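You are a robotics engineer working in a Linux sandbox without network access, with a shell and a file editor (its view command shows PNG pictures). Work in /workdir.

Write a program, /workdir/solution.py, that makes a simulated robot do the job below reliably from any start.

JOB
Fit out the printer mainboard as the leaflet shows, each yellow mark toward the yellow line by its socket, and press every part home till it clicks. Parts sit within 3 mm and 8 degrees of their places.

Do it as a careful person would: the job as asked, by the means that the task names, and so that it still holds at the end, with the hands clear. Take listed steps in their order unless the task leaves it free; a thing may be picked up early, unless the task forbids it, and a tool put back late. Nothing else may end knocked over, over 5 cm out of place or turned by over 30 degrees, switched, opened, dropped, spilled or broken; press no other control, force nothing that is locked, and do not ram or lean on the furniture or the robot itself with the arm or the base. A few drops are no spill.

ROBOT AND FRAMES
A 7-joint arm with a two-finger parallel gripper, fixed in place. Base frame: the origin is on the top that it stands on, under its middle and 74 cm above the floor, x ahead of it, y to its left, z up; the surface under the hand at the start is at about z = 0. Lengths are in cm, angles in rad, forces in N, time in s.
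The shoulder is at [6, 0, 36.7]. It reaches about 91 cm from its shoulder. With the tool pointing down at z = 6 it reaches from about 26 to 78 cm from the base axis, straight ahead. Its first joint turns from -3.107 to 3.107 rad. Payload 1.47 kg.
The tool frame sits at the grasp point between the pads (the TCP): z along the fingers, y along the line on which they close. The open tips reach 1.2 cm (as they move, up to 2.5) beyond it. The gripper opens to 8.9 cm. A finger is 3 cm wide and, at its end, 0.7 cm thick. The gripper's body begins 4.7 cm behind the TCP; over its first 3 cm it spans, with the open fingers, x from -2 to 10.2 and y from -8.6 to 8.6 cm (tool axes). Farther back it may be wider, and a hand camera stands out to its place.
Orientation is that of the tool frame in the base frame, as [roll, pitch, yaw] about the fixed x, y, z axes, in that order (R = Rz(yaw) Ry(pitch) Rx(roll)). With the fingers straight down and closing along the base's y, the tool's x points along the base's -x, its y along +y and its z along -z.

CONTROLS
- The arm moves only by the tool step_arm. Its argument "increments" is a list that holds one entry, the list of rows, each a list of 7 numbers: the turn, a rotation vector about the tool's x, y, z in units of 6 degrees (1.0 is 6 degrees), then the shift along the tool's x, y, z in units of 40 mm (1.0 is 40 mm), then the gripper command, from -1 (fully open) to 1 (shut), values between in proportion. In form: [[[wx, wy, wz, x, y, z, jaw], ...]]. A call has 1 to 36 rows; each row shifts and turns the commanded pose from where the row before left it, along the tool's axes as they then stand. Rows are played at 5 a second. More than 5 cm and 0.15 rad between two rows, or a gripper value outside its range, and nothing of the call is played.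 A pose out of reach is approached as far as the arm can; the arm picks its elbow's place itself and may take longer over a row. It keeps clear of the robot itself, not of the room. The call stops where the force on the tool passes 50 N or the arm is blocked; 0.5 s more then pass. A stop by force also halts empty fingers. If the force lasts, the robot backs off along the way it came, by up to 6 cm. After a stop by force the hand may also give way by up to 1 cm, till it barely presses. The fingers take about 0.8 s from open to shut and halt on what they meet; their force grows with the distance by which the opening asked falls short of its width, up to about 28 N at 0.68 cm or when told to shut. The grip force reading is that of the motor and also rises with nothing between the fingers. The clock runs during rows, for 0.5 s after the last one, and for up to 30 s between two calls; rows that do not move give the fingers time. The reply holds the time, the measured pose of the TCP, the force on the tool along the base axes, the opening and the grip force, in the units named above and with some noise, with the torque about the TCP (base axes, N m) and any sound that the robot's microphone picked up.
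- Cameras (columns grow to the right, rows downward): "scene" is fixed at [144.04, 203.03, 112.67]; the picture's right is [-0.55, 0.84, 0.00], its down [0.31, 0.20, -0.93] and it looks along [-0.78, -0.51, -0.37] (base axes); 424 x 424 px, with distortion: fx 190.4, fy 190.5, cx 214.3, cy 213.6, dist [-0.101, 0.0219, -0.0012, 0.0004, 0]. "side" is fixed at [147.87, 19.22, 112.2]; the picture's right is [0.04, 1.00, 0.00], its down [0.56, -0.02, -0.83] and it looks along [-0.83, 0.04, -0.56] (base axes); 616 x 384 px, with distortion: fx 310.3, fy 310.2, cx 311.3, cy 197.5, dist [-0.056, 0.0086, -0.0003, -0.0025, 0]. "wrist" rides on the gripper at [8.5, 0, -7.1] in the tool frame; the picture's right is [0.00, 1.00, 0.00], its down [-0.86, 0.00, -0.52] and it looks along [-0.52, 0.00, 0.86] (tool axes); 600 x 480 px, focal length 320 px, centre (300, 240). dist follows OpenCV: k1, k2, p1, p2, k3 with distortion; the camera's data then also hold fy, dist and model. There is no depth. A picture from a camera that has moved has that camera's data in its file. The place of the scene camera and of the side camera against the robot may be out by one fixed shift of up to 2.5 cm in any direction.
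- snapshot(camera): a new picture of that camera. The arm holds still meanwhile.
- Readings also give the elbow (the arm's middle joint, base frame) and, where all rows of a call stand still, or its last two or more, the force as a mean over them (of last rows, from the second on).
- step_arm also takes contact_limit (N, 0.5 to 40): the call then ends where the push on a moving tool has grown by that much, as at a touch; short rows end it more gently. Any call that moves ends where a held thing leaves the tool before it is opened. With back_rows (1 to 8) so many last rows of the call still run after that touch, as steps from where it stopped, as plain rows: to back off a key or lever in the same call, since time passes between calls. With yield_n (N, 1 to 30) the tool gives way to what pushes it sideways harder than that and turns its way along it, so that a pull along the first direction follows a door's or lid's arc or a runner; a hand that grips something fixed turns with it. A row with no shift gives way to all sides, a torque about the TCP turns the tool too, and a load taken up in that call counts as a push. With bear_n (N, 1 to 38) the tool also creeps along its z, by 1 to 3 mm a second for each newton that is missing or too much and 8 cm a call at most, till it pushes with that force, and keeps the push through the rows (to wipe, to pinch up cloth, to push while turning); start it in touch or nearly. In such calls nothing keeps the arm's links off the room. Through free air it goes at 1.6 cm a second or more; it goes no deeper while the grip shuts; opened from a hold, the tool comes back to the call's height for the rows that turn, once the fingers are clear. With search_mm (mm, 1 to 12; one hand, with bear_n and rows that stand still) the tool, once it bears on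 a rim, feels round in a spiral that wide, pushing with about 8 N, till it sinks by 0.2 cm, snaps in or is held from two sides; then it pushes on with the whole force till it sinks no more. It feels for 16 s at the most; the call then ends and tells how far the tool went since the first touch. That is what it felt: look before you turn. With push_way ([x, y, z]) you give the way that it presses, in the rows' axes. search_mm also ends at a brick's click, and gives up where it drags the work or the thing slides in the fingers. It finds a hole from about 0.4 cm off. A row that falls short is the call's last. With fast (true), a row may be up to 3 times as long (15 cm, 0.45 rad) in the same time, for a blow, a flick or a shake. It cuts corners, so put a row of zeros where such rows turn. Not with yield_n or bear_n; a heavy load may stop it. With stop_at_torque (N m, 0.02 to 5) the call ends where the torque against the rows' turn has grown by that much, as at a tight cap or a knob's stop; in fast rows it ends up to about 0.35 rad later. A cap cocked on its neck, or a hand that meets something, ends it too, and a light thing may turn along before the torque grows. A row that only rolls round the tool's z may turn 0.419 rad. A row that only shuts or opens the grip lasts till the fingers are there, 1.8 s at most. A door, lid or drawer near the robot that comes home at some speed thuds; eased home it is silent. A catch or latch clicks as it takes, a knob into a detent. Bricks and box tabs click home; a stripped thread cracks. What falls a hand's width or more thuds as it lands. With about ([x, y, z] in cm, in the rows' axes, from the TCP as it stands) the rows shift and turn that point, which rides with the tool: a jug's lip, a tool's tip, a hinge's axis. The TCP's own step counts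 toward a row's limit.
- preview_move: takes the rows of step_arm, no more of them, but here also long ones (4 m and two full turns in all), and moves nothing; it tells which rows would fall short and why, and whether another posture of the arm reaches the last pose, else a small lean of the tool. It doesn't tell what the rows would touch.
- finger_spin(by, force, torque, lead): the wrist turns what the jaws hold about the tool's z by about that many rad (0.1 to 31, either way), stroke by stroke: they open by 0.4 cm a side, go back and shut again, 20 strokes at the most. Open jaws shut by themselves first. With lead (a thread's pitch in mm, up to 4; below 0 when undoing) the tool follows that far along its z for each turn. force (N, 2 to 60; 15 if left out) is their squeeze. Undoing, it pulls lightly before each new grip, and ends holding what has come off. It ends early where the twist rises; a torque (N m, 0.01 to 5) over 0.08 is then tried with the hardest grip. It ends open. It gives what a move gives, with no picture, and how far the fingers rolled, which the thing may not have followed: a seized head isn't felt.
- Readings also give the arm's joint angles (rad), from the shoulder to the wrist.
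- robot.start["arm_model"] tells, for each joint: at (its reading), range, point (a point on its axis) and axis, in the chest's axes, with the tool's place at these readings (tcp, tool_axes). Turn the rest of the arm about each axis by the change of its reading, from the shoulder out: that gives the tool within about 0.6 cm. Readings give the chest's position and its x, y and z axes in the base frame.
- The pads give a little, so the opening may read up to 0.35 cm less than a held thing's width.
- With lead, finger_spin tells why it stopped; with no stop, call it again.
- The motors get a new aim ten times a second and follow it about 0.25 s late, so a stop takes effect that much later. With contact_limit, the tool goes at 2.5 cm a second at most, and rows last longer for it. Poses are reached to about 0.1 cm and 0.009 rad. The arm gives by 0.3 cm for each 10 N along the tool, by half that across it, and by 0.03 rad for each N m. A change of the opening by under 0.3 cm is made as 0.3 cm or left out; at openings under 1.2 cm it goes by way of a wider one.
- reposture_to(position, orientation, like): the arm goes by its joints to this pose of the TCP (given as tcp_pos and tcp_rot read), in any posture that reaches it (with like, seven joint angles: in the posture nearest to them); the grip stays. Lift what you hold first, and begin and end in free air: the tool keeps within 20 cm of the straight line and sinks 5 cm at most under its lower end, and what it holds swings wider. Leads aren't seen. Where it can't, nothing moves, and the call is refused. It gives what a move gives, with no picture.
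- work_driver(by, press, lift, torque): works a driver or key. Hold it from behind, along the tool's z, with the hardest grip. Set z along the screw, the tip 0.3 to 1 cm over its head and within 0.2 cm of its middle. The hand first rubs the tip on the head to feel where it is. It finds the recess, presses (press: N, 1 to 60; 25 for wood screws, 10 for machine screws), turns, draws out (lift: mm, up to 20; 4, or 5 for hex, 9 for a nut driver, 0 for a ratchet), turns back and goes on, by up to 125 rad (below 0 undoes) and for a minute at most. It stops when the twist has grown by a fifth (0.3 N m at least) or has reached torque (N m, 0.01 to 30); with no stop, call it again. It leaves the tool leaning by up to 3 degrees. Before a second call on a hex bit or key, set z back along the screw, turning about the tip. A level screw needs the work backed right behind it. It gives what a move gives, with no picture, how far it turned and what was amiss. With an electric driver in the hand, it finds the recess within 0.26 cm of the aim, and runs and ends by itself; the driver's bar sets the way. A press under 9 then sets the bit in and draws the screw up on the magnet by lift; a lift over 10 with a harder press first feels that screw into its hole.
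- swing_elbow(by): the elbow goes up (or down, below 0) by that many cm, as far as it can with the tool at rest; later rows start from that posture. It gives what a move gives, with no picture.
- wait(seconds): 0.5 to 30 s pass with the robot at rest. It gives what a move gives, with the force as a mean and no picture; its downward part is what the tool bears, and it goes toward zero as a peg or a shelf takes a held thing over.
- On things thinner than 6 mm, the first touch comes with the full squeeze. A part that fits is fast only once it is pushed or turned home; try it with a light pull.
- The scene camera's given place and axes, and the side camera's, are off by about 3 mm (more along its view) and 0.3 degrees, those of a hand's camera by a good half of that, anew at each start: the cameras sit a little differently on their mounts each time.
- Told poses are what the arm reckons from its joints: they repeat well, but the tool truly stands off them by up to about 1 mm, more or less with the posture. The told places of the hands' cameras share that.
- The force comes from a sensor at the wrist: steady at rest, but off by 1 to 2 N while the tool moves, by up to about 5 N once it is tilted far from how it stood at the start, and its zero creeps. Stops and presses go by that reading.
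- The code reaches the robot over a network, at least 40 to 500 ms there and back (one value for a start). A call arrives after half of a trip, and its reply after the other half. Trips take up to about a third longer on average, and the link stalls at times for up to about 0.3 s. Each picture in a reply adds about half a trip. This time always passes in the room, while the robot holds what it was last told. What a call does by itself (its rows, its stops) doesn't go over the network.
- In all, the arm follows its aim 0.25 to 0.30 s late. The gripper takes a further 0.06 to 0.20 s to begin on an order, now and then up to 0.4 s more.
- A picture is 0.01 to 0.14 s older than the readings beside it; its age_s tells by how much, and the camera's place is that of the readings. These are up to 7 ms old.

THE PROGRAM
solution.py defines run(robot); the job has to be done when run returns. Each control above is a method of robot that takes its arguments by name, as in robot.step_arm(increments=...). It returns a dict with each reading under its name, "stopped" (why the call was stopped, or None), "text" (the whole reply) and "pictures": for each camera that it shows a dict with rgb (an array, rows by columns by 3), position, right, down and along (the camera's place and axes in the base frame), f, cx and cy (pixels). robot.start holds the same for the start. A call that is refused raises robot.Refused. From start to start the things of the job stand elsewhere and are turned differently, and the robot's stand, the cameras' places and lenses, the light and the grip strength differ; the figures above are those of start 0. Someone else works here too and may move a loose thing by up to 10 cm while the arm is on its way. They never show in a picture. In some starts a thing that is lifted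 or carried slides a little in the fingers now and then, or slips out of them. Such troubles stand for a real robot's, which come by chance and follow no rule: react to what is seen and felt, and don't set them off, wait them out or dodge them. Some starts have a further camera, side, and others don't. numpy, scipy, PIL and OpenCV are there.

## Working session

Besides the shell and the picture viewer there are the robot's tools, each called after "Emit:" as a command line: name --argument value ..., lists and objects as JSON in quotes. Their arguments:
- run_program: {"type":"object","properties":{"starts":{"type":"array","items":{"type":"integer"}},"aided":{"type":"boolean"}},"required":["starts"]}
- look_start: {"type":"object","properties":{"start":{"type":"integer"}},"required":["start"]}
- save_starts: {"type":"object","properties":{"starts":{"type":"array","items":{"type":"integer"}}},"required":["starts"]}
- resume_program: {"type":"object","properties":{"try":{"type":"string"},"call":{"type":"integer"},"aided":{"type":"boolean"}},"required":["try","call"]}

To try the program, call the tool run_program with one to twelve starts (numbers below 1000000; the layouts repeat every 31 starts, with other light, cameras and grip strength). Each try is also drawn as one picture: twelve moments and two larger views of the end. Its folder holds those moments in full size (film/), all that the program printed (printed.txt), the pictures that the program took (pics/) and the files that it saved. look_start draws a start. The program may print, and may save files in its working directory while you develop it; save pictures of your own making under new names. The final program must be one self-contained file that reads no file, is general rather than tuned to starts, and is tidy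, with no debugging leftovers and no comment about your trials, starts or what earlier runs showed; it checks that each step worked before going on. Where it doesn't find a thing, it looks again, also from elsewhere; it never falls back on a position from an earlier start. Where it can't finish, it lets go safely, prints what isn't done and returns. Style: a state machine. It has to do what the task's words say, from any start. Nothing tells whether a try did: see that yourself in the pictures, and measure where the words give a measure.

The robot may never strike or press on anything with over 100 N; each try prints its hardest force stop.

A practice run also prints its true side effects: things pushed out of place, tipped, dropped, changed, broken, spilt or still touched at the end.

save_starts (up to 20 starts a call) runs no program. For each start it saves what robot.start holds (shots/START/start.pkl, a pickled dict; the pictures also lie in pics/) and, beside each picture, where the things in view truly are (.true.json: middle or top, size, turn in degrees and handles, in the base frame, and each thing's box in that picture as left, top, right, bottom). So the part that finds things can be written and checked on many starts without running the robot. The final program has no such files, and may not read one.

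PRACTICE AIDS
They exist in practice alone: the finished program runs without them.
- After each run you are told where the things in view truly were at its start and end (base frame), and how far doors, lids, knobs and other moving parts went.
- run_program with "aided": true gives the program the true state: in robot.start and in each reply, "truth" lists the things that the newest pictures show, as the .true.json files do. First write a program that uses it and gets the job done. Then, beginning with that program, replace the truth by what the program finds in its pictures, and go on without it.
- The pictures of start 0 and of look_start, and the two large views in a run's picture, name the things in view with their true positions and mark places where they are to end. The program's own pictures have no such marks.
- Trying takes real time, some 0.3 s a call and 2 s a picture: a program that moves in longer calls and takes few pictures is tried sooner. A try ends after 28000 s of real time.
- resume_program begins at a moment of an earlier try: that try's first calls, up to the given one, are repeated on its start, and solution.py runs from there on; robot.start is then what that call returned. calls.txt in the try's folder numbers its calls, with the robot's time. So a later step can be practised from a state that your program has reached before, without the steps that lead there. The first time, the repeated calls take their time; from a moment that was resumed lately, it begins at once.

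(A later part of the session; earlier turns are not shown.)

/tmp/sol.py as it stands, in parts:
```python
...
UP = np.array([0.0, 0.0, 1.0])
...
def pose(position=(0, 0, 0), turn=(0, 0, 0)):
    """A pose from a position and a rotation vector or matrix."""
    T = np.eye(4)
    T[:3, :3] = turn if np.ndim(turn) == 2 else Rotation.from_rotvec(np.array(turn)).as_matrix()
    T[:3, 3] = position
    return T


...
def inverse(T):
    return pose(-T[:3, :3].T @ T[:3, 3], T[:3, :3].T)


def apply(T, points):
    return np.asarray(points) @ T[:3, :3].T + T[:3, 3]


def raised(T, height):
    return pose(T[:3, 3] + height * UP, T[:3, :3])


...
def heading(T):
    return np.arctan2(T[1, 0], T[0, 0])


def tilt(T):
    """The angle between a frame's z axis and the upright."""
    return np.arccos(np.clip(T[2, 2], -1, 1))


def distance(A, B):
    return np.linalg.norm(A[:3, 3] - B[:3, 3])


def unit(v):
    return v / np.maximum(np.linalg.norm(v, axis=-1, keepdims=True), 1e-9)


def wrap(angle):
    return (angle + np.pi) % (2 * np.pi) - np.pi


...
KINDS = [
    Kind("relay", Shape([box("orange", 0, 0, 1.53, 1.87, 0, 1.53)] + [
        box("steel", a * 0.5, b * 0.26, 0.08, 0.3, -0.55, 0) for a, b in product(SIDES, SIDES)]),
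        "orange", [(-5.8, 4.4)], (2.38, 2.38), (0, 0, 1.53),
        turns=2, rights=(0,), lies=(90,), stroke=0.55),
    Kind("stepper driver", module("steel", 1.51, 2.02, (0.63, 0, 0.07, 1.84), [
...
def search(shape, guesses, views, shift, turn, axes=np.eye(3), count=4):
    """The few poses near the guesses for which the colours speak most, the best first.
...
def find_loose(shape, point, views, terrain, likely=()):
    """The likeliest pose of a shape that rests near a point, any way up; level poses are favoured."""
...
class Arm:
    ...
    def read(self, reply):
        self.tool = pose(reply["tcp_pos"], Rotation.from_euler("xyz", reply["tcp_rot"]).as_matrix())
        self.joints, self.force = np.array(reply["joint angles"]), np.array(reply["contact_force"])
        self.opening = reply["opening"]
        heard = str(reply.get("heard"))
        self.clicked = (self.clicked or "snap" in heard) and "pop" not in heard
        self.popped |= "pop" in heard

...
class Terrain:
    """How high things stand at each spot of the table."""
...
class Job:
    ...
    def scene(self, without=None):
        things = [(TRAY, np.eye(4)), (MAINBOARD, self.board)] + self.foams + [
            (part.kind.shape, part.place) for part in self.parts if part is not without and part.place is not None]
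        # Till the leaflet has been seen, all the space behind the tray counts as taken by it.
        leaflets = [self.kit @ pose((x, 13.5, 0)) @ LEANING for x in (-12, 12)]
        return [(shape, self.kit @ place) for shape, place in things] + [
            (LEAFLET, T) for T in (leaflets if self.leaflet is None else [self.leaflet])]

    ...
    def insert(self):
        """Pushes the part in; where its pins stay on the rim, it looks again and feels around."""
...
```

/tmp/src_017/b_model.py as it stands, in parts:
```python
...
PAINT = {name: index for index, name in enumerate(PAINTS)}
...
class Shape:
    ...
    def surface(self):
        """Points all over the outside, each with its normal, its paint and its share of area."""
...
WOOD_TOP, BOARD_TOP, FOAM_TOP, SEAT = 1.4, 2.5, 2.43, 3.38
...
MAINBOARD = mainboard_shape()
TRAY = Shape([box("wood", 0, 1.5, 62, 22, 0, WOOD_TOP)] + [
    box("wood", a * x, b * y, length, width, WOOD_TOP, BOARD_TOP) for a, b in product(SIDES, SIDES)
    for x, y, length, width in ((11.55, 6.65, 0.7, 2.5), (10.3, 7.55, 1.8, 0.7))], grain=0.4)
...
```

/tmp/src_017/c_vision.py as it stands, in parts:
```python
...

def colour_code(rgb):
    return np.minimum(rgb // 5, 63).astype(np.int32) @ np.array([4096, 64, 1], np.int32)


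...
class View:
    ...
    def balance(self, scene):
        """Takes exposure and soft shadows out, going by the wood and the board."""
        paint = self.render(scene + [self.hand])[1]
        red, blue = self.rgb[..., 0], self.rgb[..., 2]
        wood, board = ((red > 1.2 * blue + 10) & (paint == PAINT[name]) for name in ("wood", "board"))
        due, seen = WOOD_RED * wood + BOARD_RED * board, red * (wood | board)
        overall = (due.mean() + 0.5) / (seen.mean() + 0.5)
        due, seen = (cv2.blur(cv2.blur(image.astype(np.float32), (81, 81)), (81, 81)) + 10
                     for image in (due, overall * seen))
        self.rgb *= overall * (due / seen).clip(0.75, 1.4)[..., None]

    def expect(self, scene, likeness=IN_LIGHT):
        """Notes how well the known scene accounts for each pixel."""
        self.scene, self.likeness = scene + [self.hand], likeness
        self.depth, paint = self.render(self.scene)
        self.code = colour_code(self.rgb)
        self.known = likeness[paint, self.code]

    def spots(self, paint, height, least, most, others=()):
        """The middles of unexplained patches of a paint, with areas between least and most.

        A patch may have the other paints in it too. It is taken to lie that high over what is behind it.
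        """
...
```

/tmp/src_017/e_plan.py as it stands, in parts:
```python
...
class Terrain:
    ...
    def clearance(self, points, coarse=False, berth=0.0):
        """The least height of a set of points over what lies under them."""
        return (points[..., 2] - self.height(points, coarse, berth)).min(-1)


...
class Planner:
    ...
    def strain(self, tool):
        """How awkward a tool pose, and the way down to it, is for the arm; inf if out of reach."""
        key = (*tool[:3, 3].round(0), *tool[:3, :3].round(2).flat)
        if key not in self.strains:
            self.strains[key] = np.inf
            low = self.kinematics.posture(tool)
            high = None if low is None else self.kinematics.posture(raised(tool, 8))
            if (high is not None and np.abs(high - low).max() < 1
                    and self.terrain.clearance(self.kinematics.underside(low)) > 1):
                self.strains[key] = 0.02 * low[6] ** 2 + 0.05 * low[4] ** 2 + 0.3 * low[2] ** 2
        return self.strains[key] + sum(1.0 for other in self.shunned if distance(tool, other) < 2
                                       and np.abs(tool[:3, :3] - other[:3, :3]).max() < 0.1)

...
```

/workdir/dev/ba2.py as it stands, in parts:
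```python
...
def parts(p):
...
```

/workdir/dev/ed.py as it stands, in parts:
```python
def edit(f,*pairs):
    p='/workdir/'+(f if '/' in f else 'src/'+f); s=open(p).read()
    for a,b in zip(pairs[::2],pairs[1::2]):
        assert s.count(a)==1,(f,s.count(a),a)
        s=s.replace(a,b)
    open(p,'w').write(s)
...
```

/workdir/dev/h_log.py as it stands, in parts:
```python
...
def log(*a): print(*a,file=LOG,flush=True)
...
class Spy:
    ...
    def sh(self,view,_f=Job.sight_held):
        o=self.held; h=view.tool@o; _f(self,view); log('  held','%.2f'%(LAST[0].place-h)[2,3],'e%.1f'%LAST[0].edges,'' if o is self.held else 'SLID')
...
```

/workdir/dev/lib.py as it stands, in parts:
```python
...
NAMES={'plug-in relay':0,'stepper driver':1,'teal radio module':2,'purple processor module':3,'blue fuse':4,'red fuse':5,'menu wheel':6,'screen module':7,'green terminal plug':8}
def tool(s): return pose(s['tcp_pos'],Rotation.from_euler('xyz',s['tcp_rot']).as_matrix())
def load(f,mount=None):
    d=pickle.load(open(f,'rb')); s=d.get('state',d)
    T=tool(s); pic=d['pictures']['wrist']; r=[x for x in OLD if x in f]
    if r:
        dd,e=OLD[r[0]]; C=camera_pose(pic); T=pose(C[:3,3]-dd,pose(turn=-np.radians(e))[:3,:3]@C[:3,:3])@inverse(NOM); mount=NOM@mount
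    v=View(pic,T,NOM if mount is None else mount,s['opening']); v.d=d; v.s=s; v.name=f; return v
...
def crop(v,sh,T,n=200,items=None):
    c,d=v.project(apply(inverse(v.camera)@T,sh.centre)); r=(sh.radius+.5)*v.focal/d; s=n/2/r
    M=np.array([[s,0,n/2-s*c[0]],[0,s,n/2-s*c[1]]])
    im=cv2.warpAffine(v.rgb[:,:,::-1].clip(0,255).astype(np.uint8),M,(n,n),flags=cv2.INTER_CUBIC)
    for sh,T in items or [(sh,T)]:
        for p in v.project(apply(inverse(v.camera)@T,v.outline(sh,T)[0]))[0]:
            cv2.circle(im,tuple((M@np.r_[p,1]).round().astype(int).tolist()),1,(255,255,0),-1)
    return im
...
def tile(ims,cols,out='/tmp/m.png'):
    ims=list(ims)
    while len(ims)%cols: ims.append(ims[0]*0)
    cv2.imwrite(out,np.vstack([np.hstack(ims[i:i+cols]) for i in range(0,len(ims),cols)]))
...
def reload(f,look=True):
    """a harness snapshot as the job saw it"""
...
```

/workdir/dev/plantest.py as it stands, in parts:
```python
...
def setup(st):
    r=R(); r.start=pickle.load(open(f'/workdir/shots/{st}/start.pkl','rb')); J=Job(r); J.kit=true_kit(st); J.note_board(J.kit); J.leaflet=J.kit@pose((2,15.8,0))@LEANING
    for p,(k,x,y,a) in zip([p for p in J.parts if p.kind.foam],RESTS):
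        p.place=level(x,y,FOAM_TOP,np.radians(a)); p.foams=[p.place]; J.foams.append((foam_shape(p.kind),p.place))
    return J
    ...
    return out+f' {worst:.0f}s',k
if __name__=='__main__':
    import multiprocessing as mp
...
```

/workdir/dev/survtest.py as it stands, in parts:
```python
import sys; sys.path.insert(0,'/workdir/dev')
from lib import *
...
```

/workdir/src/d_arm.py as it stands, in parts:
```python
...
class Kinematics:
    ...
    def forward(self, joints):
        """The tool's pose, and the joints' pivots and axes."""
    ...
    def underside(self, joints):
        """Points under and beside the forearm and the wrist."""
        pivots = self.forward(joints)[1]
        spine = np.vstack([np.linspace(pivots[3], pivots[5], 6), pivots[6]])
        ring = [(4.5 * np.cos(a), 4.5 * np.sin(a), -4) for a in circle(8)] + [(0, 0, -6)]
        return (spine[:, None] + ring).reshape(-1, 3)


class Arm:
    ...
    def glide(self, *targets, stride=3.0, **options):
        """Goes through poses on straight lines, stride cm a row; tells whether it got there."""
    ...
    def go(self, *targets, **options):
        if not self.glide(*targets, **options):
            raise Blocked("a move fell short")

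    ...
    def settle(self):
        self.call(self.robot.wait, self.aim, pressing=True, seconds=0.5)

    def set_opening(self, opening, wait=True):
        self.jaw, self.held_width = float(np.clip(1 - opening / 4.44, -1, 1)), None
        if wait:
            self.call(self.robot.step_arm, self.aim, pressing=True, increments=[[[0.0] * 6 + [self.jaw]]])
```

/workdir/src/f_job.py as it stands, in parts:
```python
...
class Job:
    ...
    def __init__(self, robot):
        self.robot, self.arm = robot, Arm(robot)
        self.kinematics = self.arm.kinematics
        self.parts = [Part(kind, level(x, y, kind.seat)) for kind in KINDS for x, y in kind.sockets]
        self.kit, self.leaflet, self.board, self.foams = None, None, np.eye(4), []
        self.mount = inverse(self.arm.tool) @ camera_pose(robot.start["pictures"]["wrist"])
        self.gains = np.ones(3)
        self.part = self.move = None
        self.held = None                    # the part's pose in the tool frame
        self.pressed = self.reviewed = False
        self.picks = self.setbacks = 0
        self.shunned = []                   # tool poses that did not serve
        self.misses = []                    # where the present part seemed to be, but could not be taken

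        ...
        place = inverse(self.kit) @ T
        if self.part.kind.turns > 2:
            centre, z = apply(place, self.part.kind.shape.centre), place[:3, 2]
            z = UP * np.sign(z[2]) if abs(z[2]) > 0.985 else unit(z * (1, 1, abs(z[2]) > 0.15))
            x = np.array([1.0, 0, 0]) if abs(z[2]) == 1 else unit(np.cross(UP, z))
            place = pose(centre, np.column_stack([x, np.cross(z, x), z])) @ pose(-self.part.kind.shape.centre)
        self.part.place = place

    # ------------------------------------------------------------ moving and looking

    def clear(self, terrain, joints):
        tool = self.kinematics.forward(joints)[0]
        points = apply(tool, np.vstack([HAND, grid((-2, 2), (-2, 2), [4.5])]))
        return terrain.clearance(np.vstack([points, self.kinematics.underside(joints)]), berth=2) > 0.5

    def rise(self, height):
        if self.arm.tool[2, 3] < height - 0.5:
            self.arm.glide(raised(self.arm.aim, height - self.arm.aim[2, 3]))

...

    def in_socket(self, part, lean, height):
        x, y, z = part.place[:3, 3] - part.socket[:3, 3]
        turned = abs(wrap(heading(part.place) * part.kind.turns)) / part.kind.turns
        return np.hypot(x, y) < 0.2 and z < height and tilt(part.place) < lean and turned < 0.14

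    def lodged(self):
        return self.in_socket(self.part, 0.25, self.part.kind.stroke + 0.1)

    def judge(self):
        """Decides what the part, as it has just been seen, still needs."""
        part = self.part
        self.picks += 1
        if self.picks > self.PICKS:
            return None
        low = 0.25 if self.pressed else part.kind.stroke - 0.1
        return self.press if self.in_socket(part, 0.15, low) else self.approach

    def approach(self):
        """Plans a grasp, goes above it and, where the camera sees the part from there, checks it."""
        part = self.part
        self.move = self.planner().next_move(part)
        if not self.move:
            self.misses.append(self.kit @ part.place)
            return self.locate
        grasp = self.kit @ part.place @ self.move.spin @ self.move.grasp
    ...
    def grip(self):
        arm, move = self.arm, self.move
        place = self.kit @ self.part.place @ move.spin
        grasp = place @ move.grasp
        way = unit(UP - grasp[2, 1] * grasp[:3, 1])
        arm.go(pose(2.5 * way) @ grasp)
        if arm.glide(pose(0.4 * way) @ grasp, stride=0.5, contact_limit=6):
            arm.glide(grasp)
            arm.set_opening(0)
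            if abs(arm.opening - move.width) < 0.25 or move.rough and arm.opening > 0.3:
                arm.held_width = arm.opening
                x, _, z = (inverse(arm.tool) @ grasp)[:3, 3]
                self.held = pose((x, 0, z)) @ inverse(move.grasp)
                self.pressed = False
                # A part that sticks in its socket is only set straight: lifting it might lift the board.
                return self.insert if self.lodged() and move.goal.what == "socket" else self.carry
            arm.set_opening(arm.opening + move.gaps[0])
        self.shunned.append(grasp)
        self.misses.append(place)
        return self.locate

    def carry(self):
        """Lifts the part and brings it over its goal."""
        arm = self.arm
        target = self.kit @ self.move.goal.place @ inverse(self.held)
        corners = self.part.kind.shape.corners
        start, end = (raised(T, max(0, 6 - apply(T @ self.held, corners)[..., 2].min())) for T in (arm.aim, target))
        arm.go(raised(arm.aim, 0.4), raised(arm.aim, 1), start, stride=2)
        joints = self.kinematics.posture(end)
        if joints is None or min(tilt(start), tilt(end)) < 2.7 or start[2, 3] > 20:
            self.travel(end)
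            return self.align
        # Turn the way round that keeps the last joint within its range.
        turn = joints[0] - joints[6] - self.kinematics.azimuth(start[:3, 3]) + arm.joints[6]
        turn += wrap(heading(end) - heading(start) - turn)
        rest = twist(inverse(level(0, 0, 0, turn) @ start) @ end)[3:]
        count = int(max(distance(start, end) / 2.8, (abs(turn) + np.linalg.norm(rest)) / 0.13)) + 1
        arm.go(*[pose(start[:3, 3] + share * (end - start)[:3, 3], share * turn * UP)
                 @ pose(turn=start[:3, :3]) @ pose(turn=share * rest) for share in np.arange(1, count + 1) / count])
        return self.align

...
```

View /tmp/m.png

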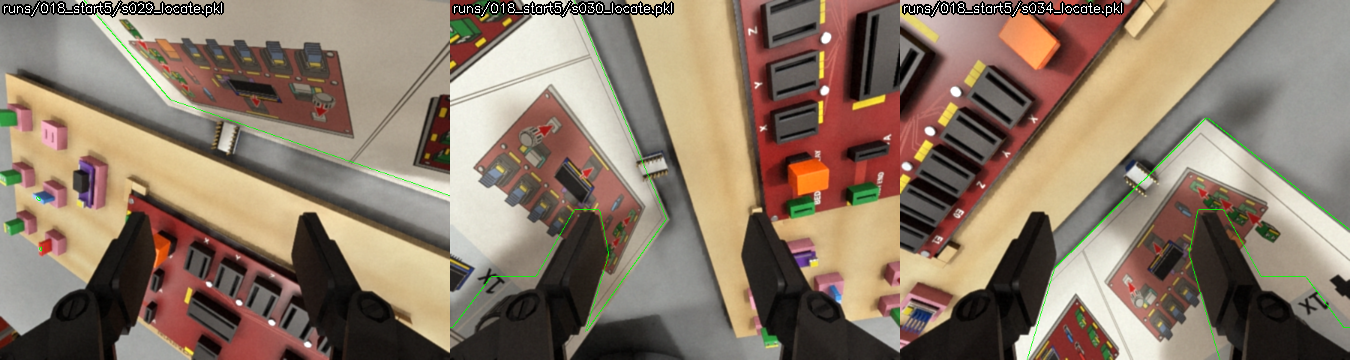

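```bash
cd /workdir && cat > /tmp/a.py <<'E'
import glob,re,numpy as np
D=[]
for f in sorted(glob.glob('runs/01[78]_*/log.txt')):
    L=open(f).read().split('\n')
    for i,l in enumerate(L):
        if l.startswith('> grip') and i+6<len(L) and L[i+5].startswith('> carry'):
            try:
                F=lambda s: np.array(eval(re.search(r'F (\[.*?\])',s).group(1)))
                D.append(F(L[i+6])-F(L[i+1]))
                if D[-1][2]<-1: print(f,l,D[-1])
            except Exception as e: pass
D=np.array(D); print(len(D),np.median(D,0),np.percentile(D[:,2],[1,5,50,95,99]))
E
python3 /tmp/a.py
cat > dev/loosetest.py <<'E'
import sys; sys.path.insert(0,'/workdir/dev')
from lib import *
import re
def cases():
    out=[]
    for f in sorted(glob.glob('/workdir/runs/018_*/log.txt')):
        sn=[]
        for l in open(f):
            if l.startswith('>'): sn=[]
            m=re.search(r'snap (\d+)',l)
            if m: sn.append(int(m.group(1)))
            if l.startswith('  found') and len(sn)>3: out.append((os.path.dirname(f),sn[-3:]))
    return out
def case(c):
    r,ns=c; d=pickle.load(open(glob.glob(f'{r}/s{ns[0]:03}*')[0],'rb')); kinds=[k for k in KINDS for _ in k.sockets]; kind=kinds[d['part']]
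    T=tool(d['state']); tr=[t for t in d['truth'] if NAMES.get(t['name'])==KINDS.index(kind) and all(i==d['part'] or P is None or np.linalg.norm(apply(d['kit']@P,k.shape.centre)-t['centre'])>.5 for i,(P,k) in enumerate(zip(d['places'],kinds)))]
    if not tr: return None
    t=tr[0]; ck=apply(inverse(d['kit']),t['centre'])
    if TABLE and abs(ck[0])<31 and -9.5<ck[1]<12.5: return None
    vs=[reload(glob.glob(f'{r}/s{n:03}*')[0]) for n in ns]
    s=find_loose(kind.shape,t['centre']+np.array([.3,-.4,-.3]),vs,Terrain(vs[0].scene[:-1]),[d['kit']@F for F in d['foams'][d['part']]])
    return f"{r[-7:]} {ns[0]} {kind.name[:8]} {ck.round(1)} tilt {np.degrees(tilt(s.place)):.0f}/{t.get('tilt')} err {np.linalg.norm(apply(s.place,kind.shape.centre)-t['centre']):.2f} e{s.edges:.2f} c{s.colours:.2f} g{s.gain:.1f}"
TABLE=True
if __name__=='__main__':
    import multiprocessing as mp
    cs=[('/workdir/runs/018_start5',[29,30,31]),('/workdir/runs/018_start5',[33,34,35]),('/workdir/runs/017_start20',[35,36,37])]+cases()
    with mp.Pool(2) as P:
        for o in P.imap(case,cs):
            if o: print(o)
E
OMP_NUM_THREADS=1 python3 dev/loosetest.py
```

```text
runs/017_start16/log.txt > grip (12, 'terminal plug') cpu84 [-0.3  0.3 -1.1]
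runs/018_start13/log.txt > grip (0, 'relay') cpu37 [-0.4  0.2 -1.6]
runs/018_start2/log.txt > grip (3, 'stepper driver') cpu138 [-0.1 -0.3 -1.1]
runs/018_start2/log.txt > grip (9, 'red fuse') cpu334 [-0.6  0.2 -1.2]
runs/018_start2/log.txt > grip (14, 'terminal plug') cpu434 [ 0.3  0.  -1.6]
runs/018_start29/log.txt > grip (3, 'stepper driver') cpu112 [-0.2  0.2 -1.1]
runs/018_start3/log.txt > grip (6, 'radio module') cpu154 [-0.9  0.3 -3.6]
runs/018_start30/log.txt > grip (8, 'blue fuse') cpu253 [-1.   4.  -6.8]
runs/018_start5/log.txt > grip (4, 'stepper driver') cpu221 [-0.4  0.2 -1.1]
runs/018_start5/log.txt > grip (11, 'screen module') cpu348 [ 0.  -0.2 -1.2]
525 [ 0.   0.  -0.2] [-1.176 -0.8   -0.2    0.28   0.5  ]
_start5 29 stepper  [-3.5 14.5  1.1] tilt 97/180 err 2.29 e0.20 c0.55 g0.0
_start5 33 stepper  [-3.5 14.6  1.1] tilt 117/180 err 2.13 e0.41 c0.44 g0.0
start20 35 menu whe [ 15.1 -13.    0.8] tilt 0/0 err 0.07 e1.00 c0.91 g5.1
start13 25 stepper  [ 4.8 14.6  0.7] tilt 95/103 err 0.12 e0.81 c0.85 g4.5
_start2 138 menu whe [ 23.1 -12.7   0.8] tilt 0/0 err 0.07 e1.00 c0.89 g4.4
_start2 143 menu whe [ 18.2 -11.6   0.9] tilt 90/90 err 0.12 e0.88 c0.95 g5.8
_start2 149 screen m [  9.8 -12.4   0.8] tilt 0/0 err 0.04 e0.86 c0.72 g18.8
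start25 145 menu whe [ 17.5 -11.5   0.8] tilt 0/0 err 0.14 e0.99 c0.92 g4.3
start25 150 menu whe [ 22.9 -11.8   0.8] tilt 180/180 err 0.16 e0.94 c0.90 g7.1
start27 16 relay [-6.7 14.6  1. ] tilt 43/45 err 0.09 e0.95 c0.94 g10.2
start27 44 stepper  [12.3 14.   0.9] tilt 130/121 err 0.19 e0.75 c0.85 g1.2
start27 217 screen m [ 14.6 -13.7   0.8] tilt 180/180 err 0.16 e0.99 c0.82 g33.8
start27 221 screen m [ 11.8 -15.4   0.8] tilt 0/0 err 0.15 e0.99 c0.85 g29.4
_start5 169 menu whe [ 14.9 -14.    0.8] tilt 180/180 err 0.12 e1.00 c0.83 g6.0
_start5 173 menu whe [ 14.7 -14.7   0.9] tilt 87/90 err 0.07 e0.85 c0.92 g5.9
_start5 177 menu whe [ 13.7 -15.2   0.8] tilt 0/0 err 0.17 e1.00 c0.89 g4.3
_start5 182 menu whe [  5.3 -19.6   0.8] tilt 0/0 err 0.10 e1.00 c0.89 g4.6
```

```bash
cd /workdir && cat > /tmp/e7.py <<'E'
import sys; sys.path.insert(0,'/workdir/dev')
from ed import *
edit('c_vision.py','''        self.known = likeness[paint, self.code]
''','''        self.known = likeness[paint, self.code]
        # The table does not account for what is much brighter than the table around it.
        table, bright = paint == PAINT["table"], self.rgb.max(2)
        around = (softened(bright * self.known * table) + 2) / (softened(self.known * table) + 0.01)
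        self.known *= np.exp(-(table * (bright / around - 1.15).clip(0) / 0.12) ** 2)
''','''        due, seen = (cv2.blur(cv2.blur(image.astype(np.float32), (81, 81)), (81, 81)) + 10
                     for image in (due, overall * seen))
''','''        due, seen = softened(due) + 10, softened(overall * seen) + 10
''','''def colour_code(rgb):''','''def softened(image):
    return cv2.blur(cv2.blur(image.astype(np.float32), (81, 81)), (81, 81))


def colour_code(rgb):''')
E
python3 /tmp/e7.py; OMP_NUM_THREADS=1 python3 dev/loosetest.py; sed -n '/^def header/,/^MAINBOARD/p' src/b_model.py | head -80; cat > /tmp/a.py <<'E'
import sys; sys.path.insert(0,'/workdir/dev')
from lib import *
ims=[];i2=[]
for n in (29,30,31,34,35):
    f=glob.glob(f'runs/018_start5/s{n:03}*')[0]
    v=reload(f); sh=v.kind.shape; T=v.kit@pose((-3.5,14.55,1.1))@pose(-sh.centre)
    ims.append(crop(v,sh,T,250,[(TRAY,v.kit)])); v.rgb=np.dstack([v.known*255]*3); i2.append(crop(v,sh,T,250,[(TRAY,v.kit)]))
tile(ims+i2,5)
E
OMP_NUM_THREADS=1 python3 /tmp/a.py
```

```text
_start5 29 stepper  [-3.5 14.5  1.1] tilt 154/180 err 0.35 e0.64 c0.65 g2.9
_start5 33 stepper  [-3.5 14.6  1.1] tilt 180/180 err 0.09 e0.78 c0.75 g3.4
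start20 35 menu whe [ 15.1 -13.    0.8] tilt 0/0 err 0.07 e1.00 c0.91 g7.0
start13 25 stepper  [ 4.8 14.6  0.7] tilt 95/103 err 0.11 e0.83 c0.86 g5.6
_start2 138 menu whe [ 23.1 -12.7   0.8] tilt 0/0 err 0.07 e1.00 c0.88 g6.9
_start2 143 menu whe [ 18.2 -11.6   0.9] tilt 90/90 err 0.12 e0.88 c0.95 g5.8
_start2 149 screen m [  9.8 -12.4   0.8] tilt 0/0 err 0.04 e0.86 c0.72 g20.9
start25 145 menu whe [ 17.5 -11.5   0.8] tilt 0/0 err 0.14 e0.99 c0.92 g6.8
start25 150 menu whe [ 22.9 -11.8   0.8] tilt 180/180 err 0.16 e0.93 c0.90 g7.2
start27 16 relay [-6.7 14.6  1. ] tilt 46/45 err 0.09 e0.95 c0.96 g10.6
start27 44 stepper  [12.3 14.   0.9] tilt 121/121 err 0.14 e0.93 c0.85 g3.0
start27 217 screen m [ 14.6 -13.7   0.8] tilt 180/180 err 0.16 e0.99 c0.82 g33.9
start27 221 screen m [ 11.8 -15.4   0.8] tilt 0/0 err 0.15 e0.99 c0.85 g29.9
_start5 169 menu whe [ 14.9 -14.    0.8] tilt 180/180 err 0.12 e1.00 c0.83 g6.0
_start5 173 menu whe [ 14.7 -14.7   0.9] tilt 87/90 err 0.07 e0.84 c0.93 g6.0
_start5 177 menu whe [ 13.7 -15.2   0.8] tilt 0/0 err 0.17 e1.00 c0.89 g5.0
_start5 182 menu whe [  5.3 -19.6   0.8] tilt 0/0 err 0.10 e1.00 c0.88 g5.1
```

View /tmp/m.png

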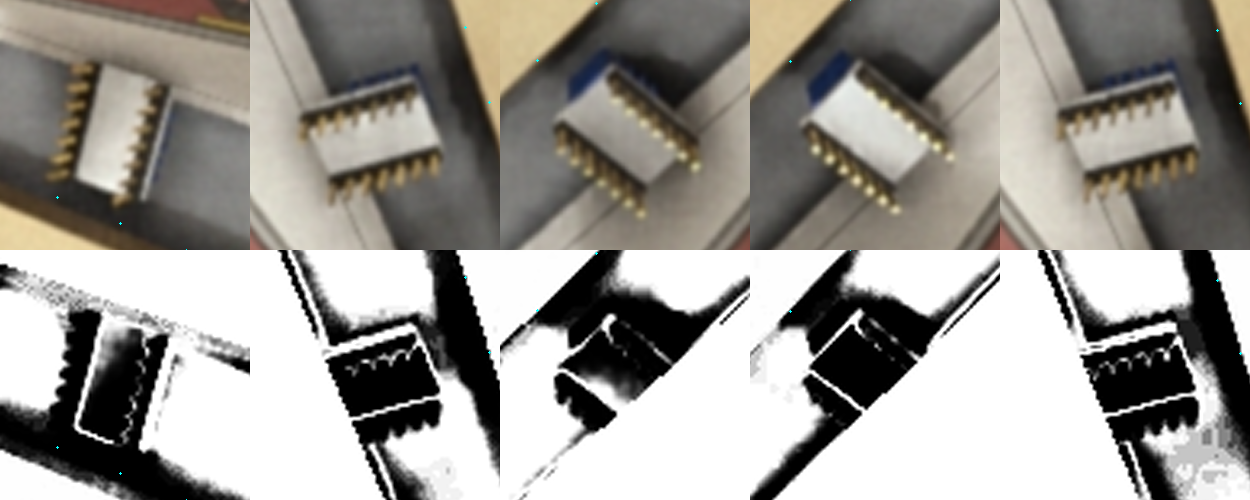

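```bash
cd /workdir && grep -n "def mainboard_shape" -A22 src/b_model.py; grep -n "BOARD_TOP *[,=]\|^WOOD_TOP\|^SEAT" src/b_model.py | head -3; cat > /tmp/e8.py <<'E'
import sys; sys.path.insert(0,'/workdir/dev')
from ed import *
edit('d_arm.py','''        pivots = self.forward(joints)[1]
        spine = np.vstack([np.linspace(pivots[3], pivots[5], 6), pivots[6]])
''','''        tool, pivots, _ = self.forward(joints)
        spine = np.vstack([np.linspace(pivots[3], pivots[5], 6), pivots[6] - np.outer((0, 6, 12), tool[:3, 2])])
''')
edit('e_plan.py','''self.terrain.clearance(self.kinematics.underside(low)) > 1''','''self.terrain.clearance(self.kinematics.underside(low), berth=2) > 1''')
edit('f_job.py','''        if arm.glide(pose(0.4 * way) @ grasp, stride=0.5, contact_limit=6):
            arm.glide(grasp)
''','''        self.unloaded = arm.force
        if arm.glide(pose(0.4 * way) @ grasp, stride=0.5, contact_limit=6):
            arm.glide(grasp, pressing=arm.force[2] > self.unloaded[2] + 2)
''','''move.goal.what == "socket" else self.carry
''','''move.goal.what == "socket" else self.lift
''','''    def carry(self):
        """Lifts the part and brings it over its goal."""
        arm = self.arm
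        target = self.kit @ self.move.goal.place @ inverse(self.held)
        corners = self.part.kind.shape.corners
        start, end = (raised(T, max(0, 6 - apply(T @ self.held, corners)[..., 2].min())) for T in (arm.aim, target))
        arm.go(raised(arm.aim, 0.4), raised(arm.aim, 1), start, stride=2)
''','''    def lift(self):
        """Lifts the part in two stages, and sets it back where the weight tells that more has come along."""
        arm, grasp = self.arm, self.arm.aim
        free = pose(self.way_out()) @ grasp
        for stage in ([raised(free, 0.05), raised(free, 0.7)], [raised(free, 1.2), self.aloft(raised(free, 1.2))]):
            arm.glide(*stage, stride=1)
            if arm.force[2] < self.unloaded[2] - 1.5:
                arm.settle()
            if arm.force[2] < self.unloaded[2] - 1.5 and not self.in_foam():
                arm.glide(grasp, stride=0.3, contact_limit=10)
                arm.set_opening(self.move.width + self.move.gaps[0])
                self.shunned += [grasp] * 3
                return self.locate
        return self.carry

    def carry(self):
        """Brings the part over its goal."""
        arm = self.arm
        start, end = self.aloft(arm.aim), self.aloft(self.kit @ self.move.goal.place @ inverse(self.held))
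        self.rise(start[2, 3])
''','''    # ------------------------------------------------------------ moving and looking
''','''    def in_socket(self, part, lean, height):
        x, y, z = part.place[:3, 3] - part.socket[:3, 3]
        turned = abs(wrap(heading(part.place) * part.kind.turns)) / part.kind.turns
        return np.hypot(x, y) < 0.2 and z < height and tilt(part.place) < lean and turned < 0.14

    def in_foam(self):
        return any(distance(self.part.place, foam) < 0.5 for foam in self.part.foams)

    def way_out(self):
        """The level shift that draws the present part out, if it lies under the mainboard's edge."""
        shape = self.part.kind.shape
        points = apply(inverse(self.board) @ self.part.place, shape.surface[0])
        depths = MAINBOARD.high[:2] + 0.25 - np.abs(points[:, :2])
        under = (depths > 0).all(1) & (points[:, 2] < BOARD_TOP - 0.1)
        axis = depths.min(0).argmin()
        shift = depths[under, axis].max(initial=0) * (depths.min() < 0) * np.sign(points[0, axis])
        return shift * self.kit[:3, axis]

    # ------------------------------------------------------------ moving and looking

    def aloft(self, tool):
        """The tool pose, raised till the held part passes over everything on the kit."""
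        return raised(tool, max(0, 6 - apply(tool @ self.held, self.part.kind.shape.corners)[..., 2].min()))
''','''    def in_socket(self, part, lean, height):
        x, y, z = part.place[:3, 3] - part.socket[:3, 3]
        turned = abs(wrap(heading(part.place) * part.kind.turns)) / part.kind.turns
        return np.hypot(x, y) < 0.2 and z < height and tilt(part.place) < lean and turned < 0.14

    def lodged(self):
        return self.in_socket(self.part, 0.25, self.part.kind.stroke + 0.1)

''','','''                return self.insert if self.lodged() and move.goal.what''','''                lodged = self.in_socket(self.part, 0.25, self.part.kind.stroke + 0.1)
                return self.insert if lodged and move.goal.what''',
'''        self.pressed = self.reviewed = False
''','''        self.unloaded = np.zeros(3)         # the force reading just before the part was taken
        self.pressed = self.reviewed = False
''')
E
python3 /tmp/e8.py; OMP_NUM_THREADS=1 python3 dev/survtest.py runs/017_* | cut -c1-200
```

```text
211:def mainboard_shape():
212-    blocks = [box("table", 0, 0, 22, 14, WOOD_TOP, 1.65),
213-              box("board", 0, 0, 21.56, 13.55, BOARD_TOP - 0.16, BOARD_TOP),
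214-              box("steel", 7.8, -4.4, 1.25, 1.25, BOARD_TOP, 3.17), disc("steel", 7.8, -4.4, 0.6, 3.17, 4.15)]
215-    housings = {  # paint, length and width; the yellow line's offset, length and width
216-        "relay": ("black", 1.74, 1.41, None),
217-        "stepper driver": ("black", 2.02, 2.52, (0, -1.7, 1.42, 0.42)),
218-        "radio module": ("black", 2.14, 2.02, (1.91, 0, 0.42, 1.63)),
219-        "processor module": ("black", 4.43, 2.26, (-2.8, 0, 0.42, 1.82)),
220-        "blue fuse": ("black", 0.74, 2.05, None),
221-        "red fuse": ("black", 0.74, 2.05, None),
222-        "screen module": ("black", 2.14, 2.77, (0, -1.86, 4.43, 0.42)),
223-        "terminal plug": ("green", 1.21, 1.71, (-1.06, 0, 0.42, 1.42))}
224-    for kind in KINDS:
225-        for x, y in kind.sockets if kind.name in housings else ():
226-            paint, length, width, line = housings[kind.name]
227-            blocks.append(box(paint, x, y, length, width, BOARD_TOP, SEAT))
228-            if line:
229-                blocks.append(box("yellow", x + line[0], y + line[1], *line[2:], BOARD_TOP, 2.51))
230-            if kind.name == "stepper driver":
231-                blocks.append(disc("steel", x + 1.355, 2.7, 0.43, BOARD_TOP, 2.77))
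232-    screws = [disc("steel", a * 10.33, b * 6.33, 0.45, BOARD_TOP, 2.67) for a, b in product(SIDES, SIDES)]
233-    return Shape(blocks + screws, grain=0.4)
138:WOOD_TOP, BOARD_TOP, FOAM_TOP, SEAT = 1.4, 2.5, 2.43, 3.38
214:              box("steel", 7.8, -4.4, 1.25, 1.25, BOARD_TOP, 3.17), disc("steel", 7.8, -4.4, 0.6, 3.17, 4.15)]
227:            blocks.append(box(paint, x, y, length, width, BOARD_TOP, SEAT))
017_start11 33s miss [] [ 20.9 -14.6   0.9] [ 20.7 -14.8   0.8]
017_start12 32s miss [] [ 21.7 -10.5   0.9] [ 21.8 -10.5   0.8]
017_start13 32s miss [] [28.4 -1.8  2.1] [28.5 -1.8  2.2]
017_start14 31s miss [] [ 16.9 -10.4   1. ] [ 17.  -10.5   0.8]
017_start16 37s miss [] [ 14.9 -11.1   1. ] [ 14.9 -11.2   0.8]
017_start17 34s miss [] [ 22.6 -10.5   0.9] [ 22.6 -10.5   0.8]
017_start18 24s miss [] [ 15.  -10.7   0.8] [ 15.  -10.7   0.8]
017_start20 32s miss [] [ 15.1 -12.7   0.9] [ 15.1 -12.7   0.8]
017_start21 29s miss [] [ 21.8 -11.9   0.9] [ 21.8 -12.    0.8]
017_start22 32s miss [] [17.7 -9.1  2.3] [17.7 -9.2  2.2]
017_start23 27s miss [] [27.4 -2.9  2.2] [27.3 -2.9  2.2]
017_start8 30s miss [] [36.2 -1.9  0.8] [36.2 -1.9  0.8]
```

```bash
cd /workdir && sed -i 's/(points\[:, 2\] < BOARD_TOP - 0.1)/(points[:, 2] < BOARD_TOP - 0.3)/' src/f_job.py && python3 dev/build.py log drop && cat > /tmp/a.py <<'E'
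import sys; sys.path.insert(0,'/workdir/dev')
from plantest import *
J=setup(3); J.part=J.parts[6]; print(J.way_out(),J.in_foam())
x=np.array([-.58,.81,0]); x=unit(x); z=-UP
J.part.place=pose((12.3,-.93,2.22),np.column_stack([x,np.cross(z,x),z]))@pose(-J.part.kind.shape.centre); print(J.way_out(),J.in_foam())
E
OMP_NUM_THREADS=1 python3 /tmp/a.py; du -sh runs; df -h /workdir | tail -1
```

```text
1742 lines
[-0. -0.  0.] True
[-0.4 -0.   0. ] False
5.6G	runs
/dev/vda        252G  7.1G   75G   9% /
```

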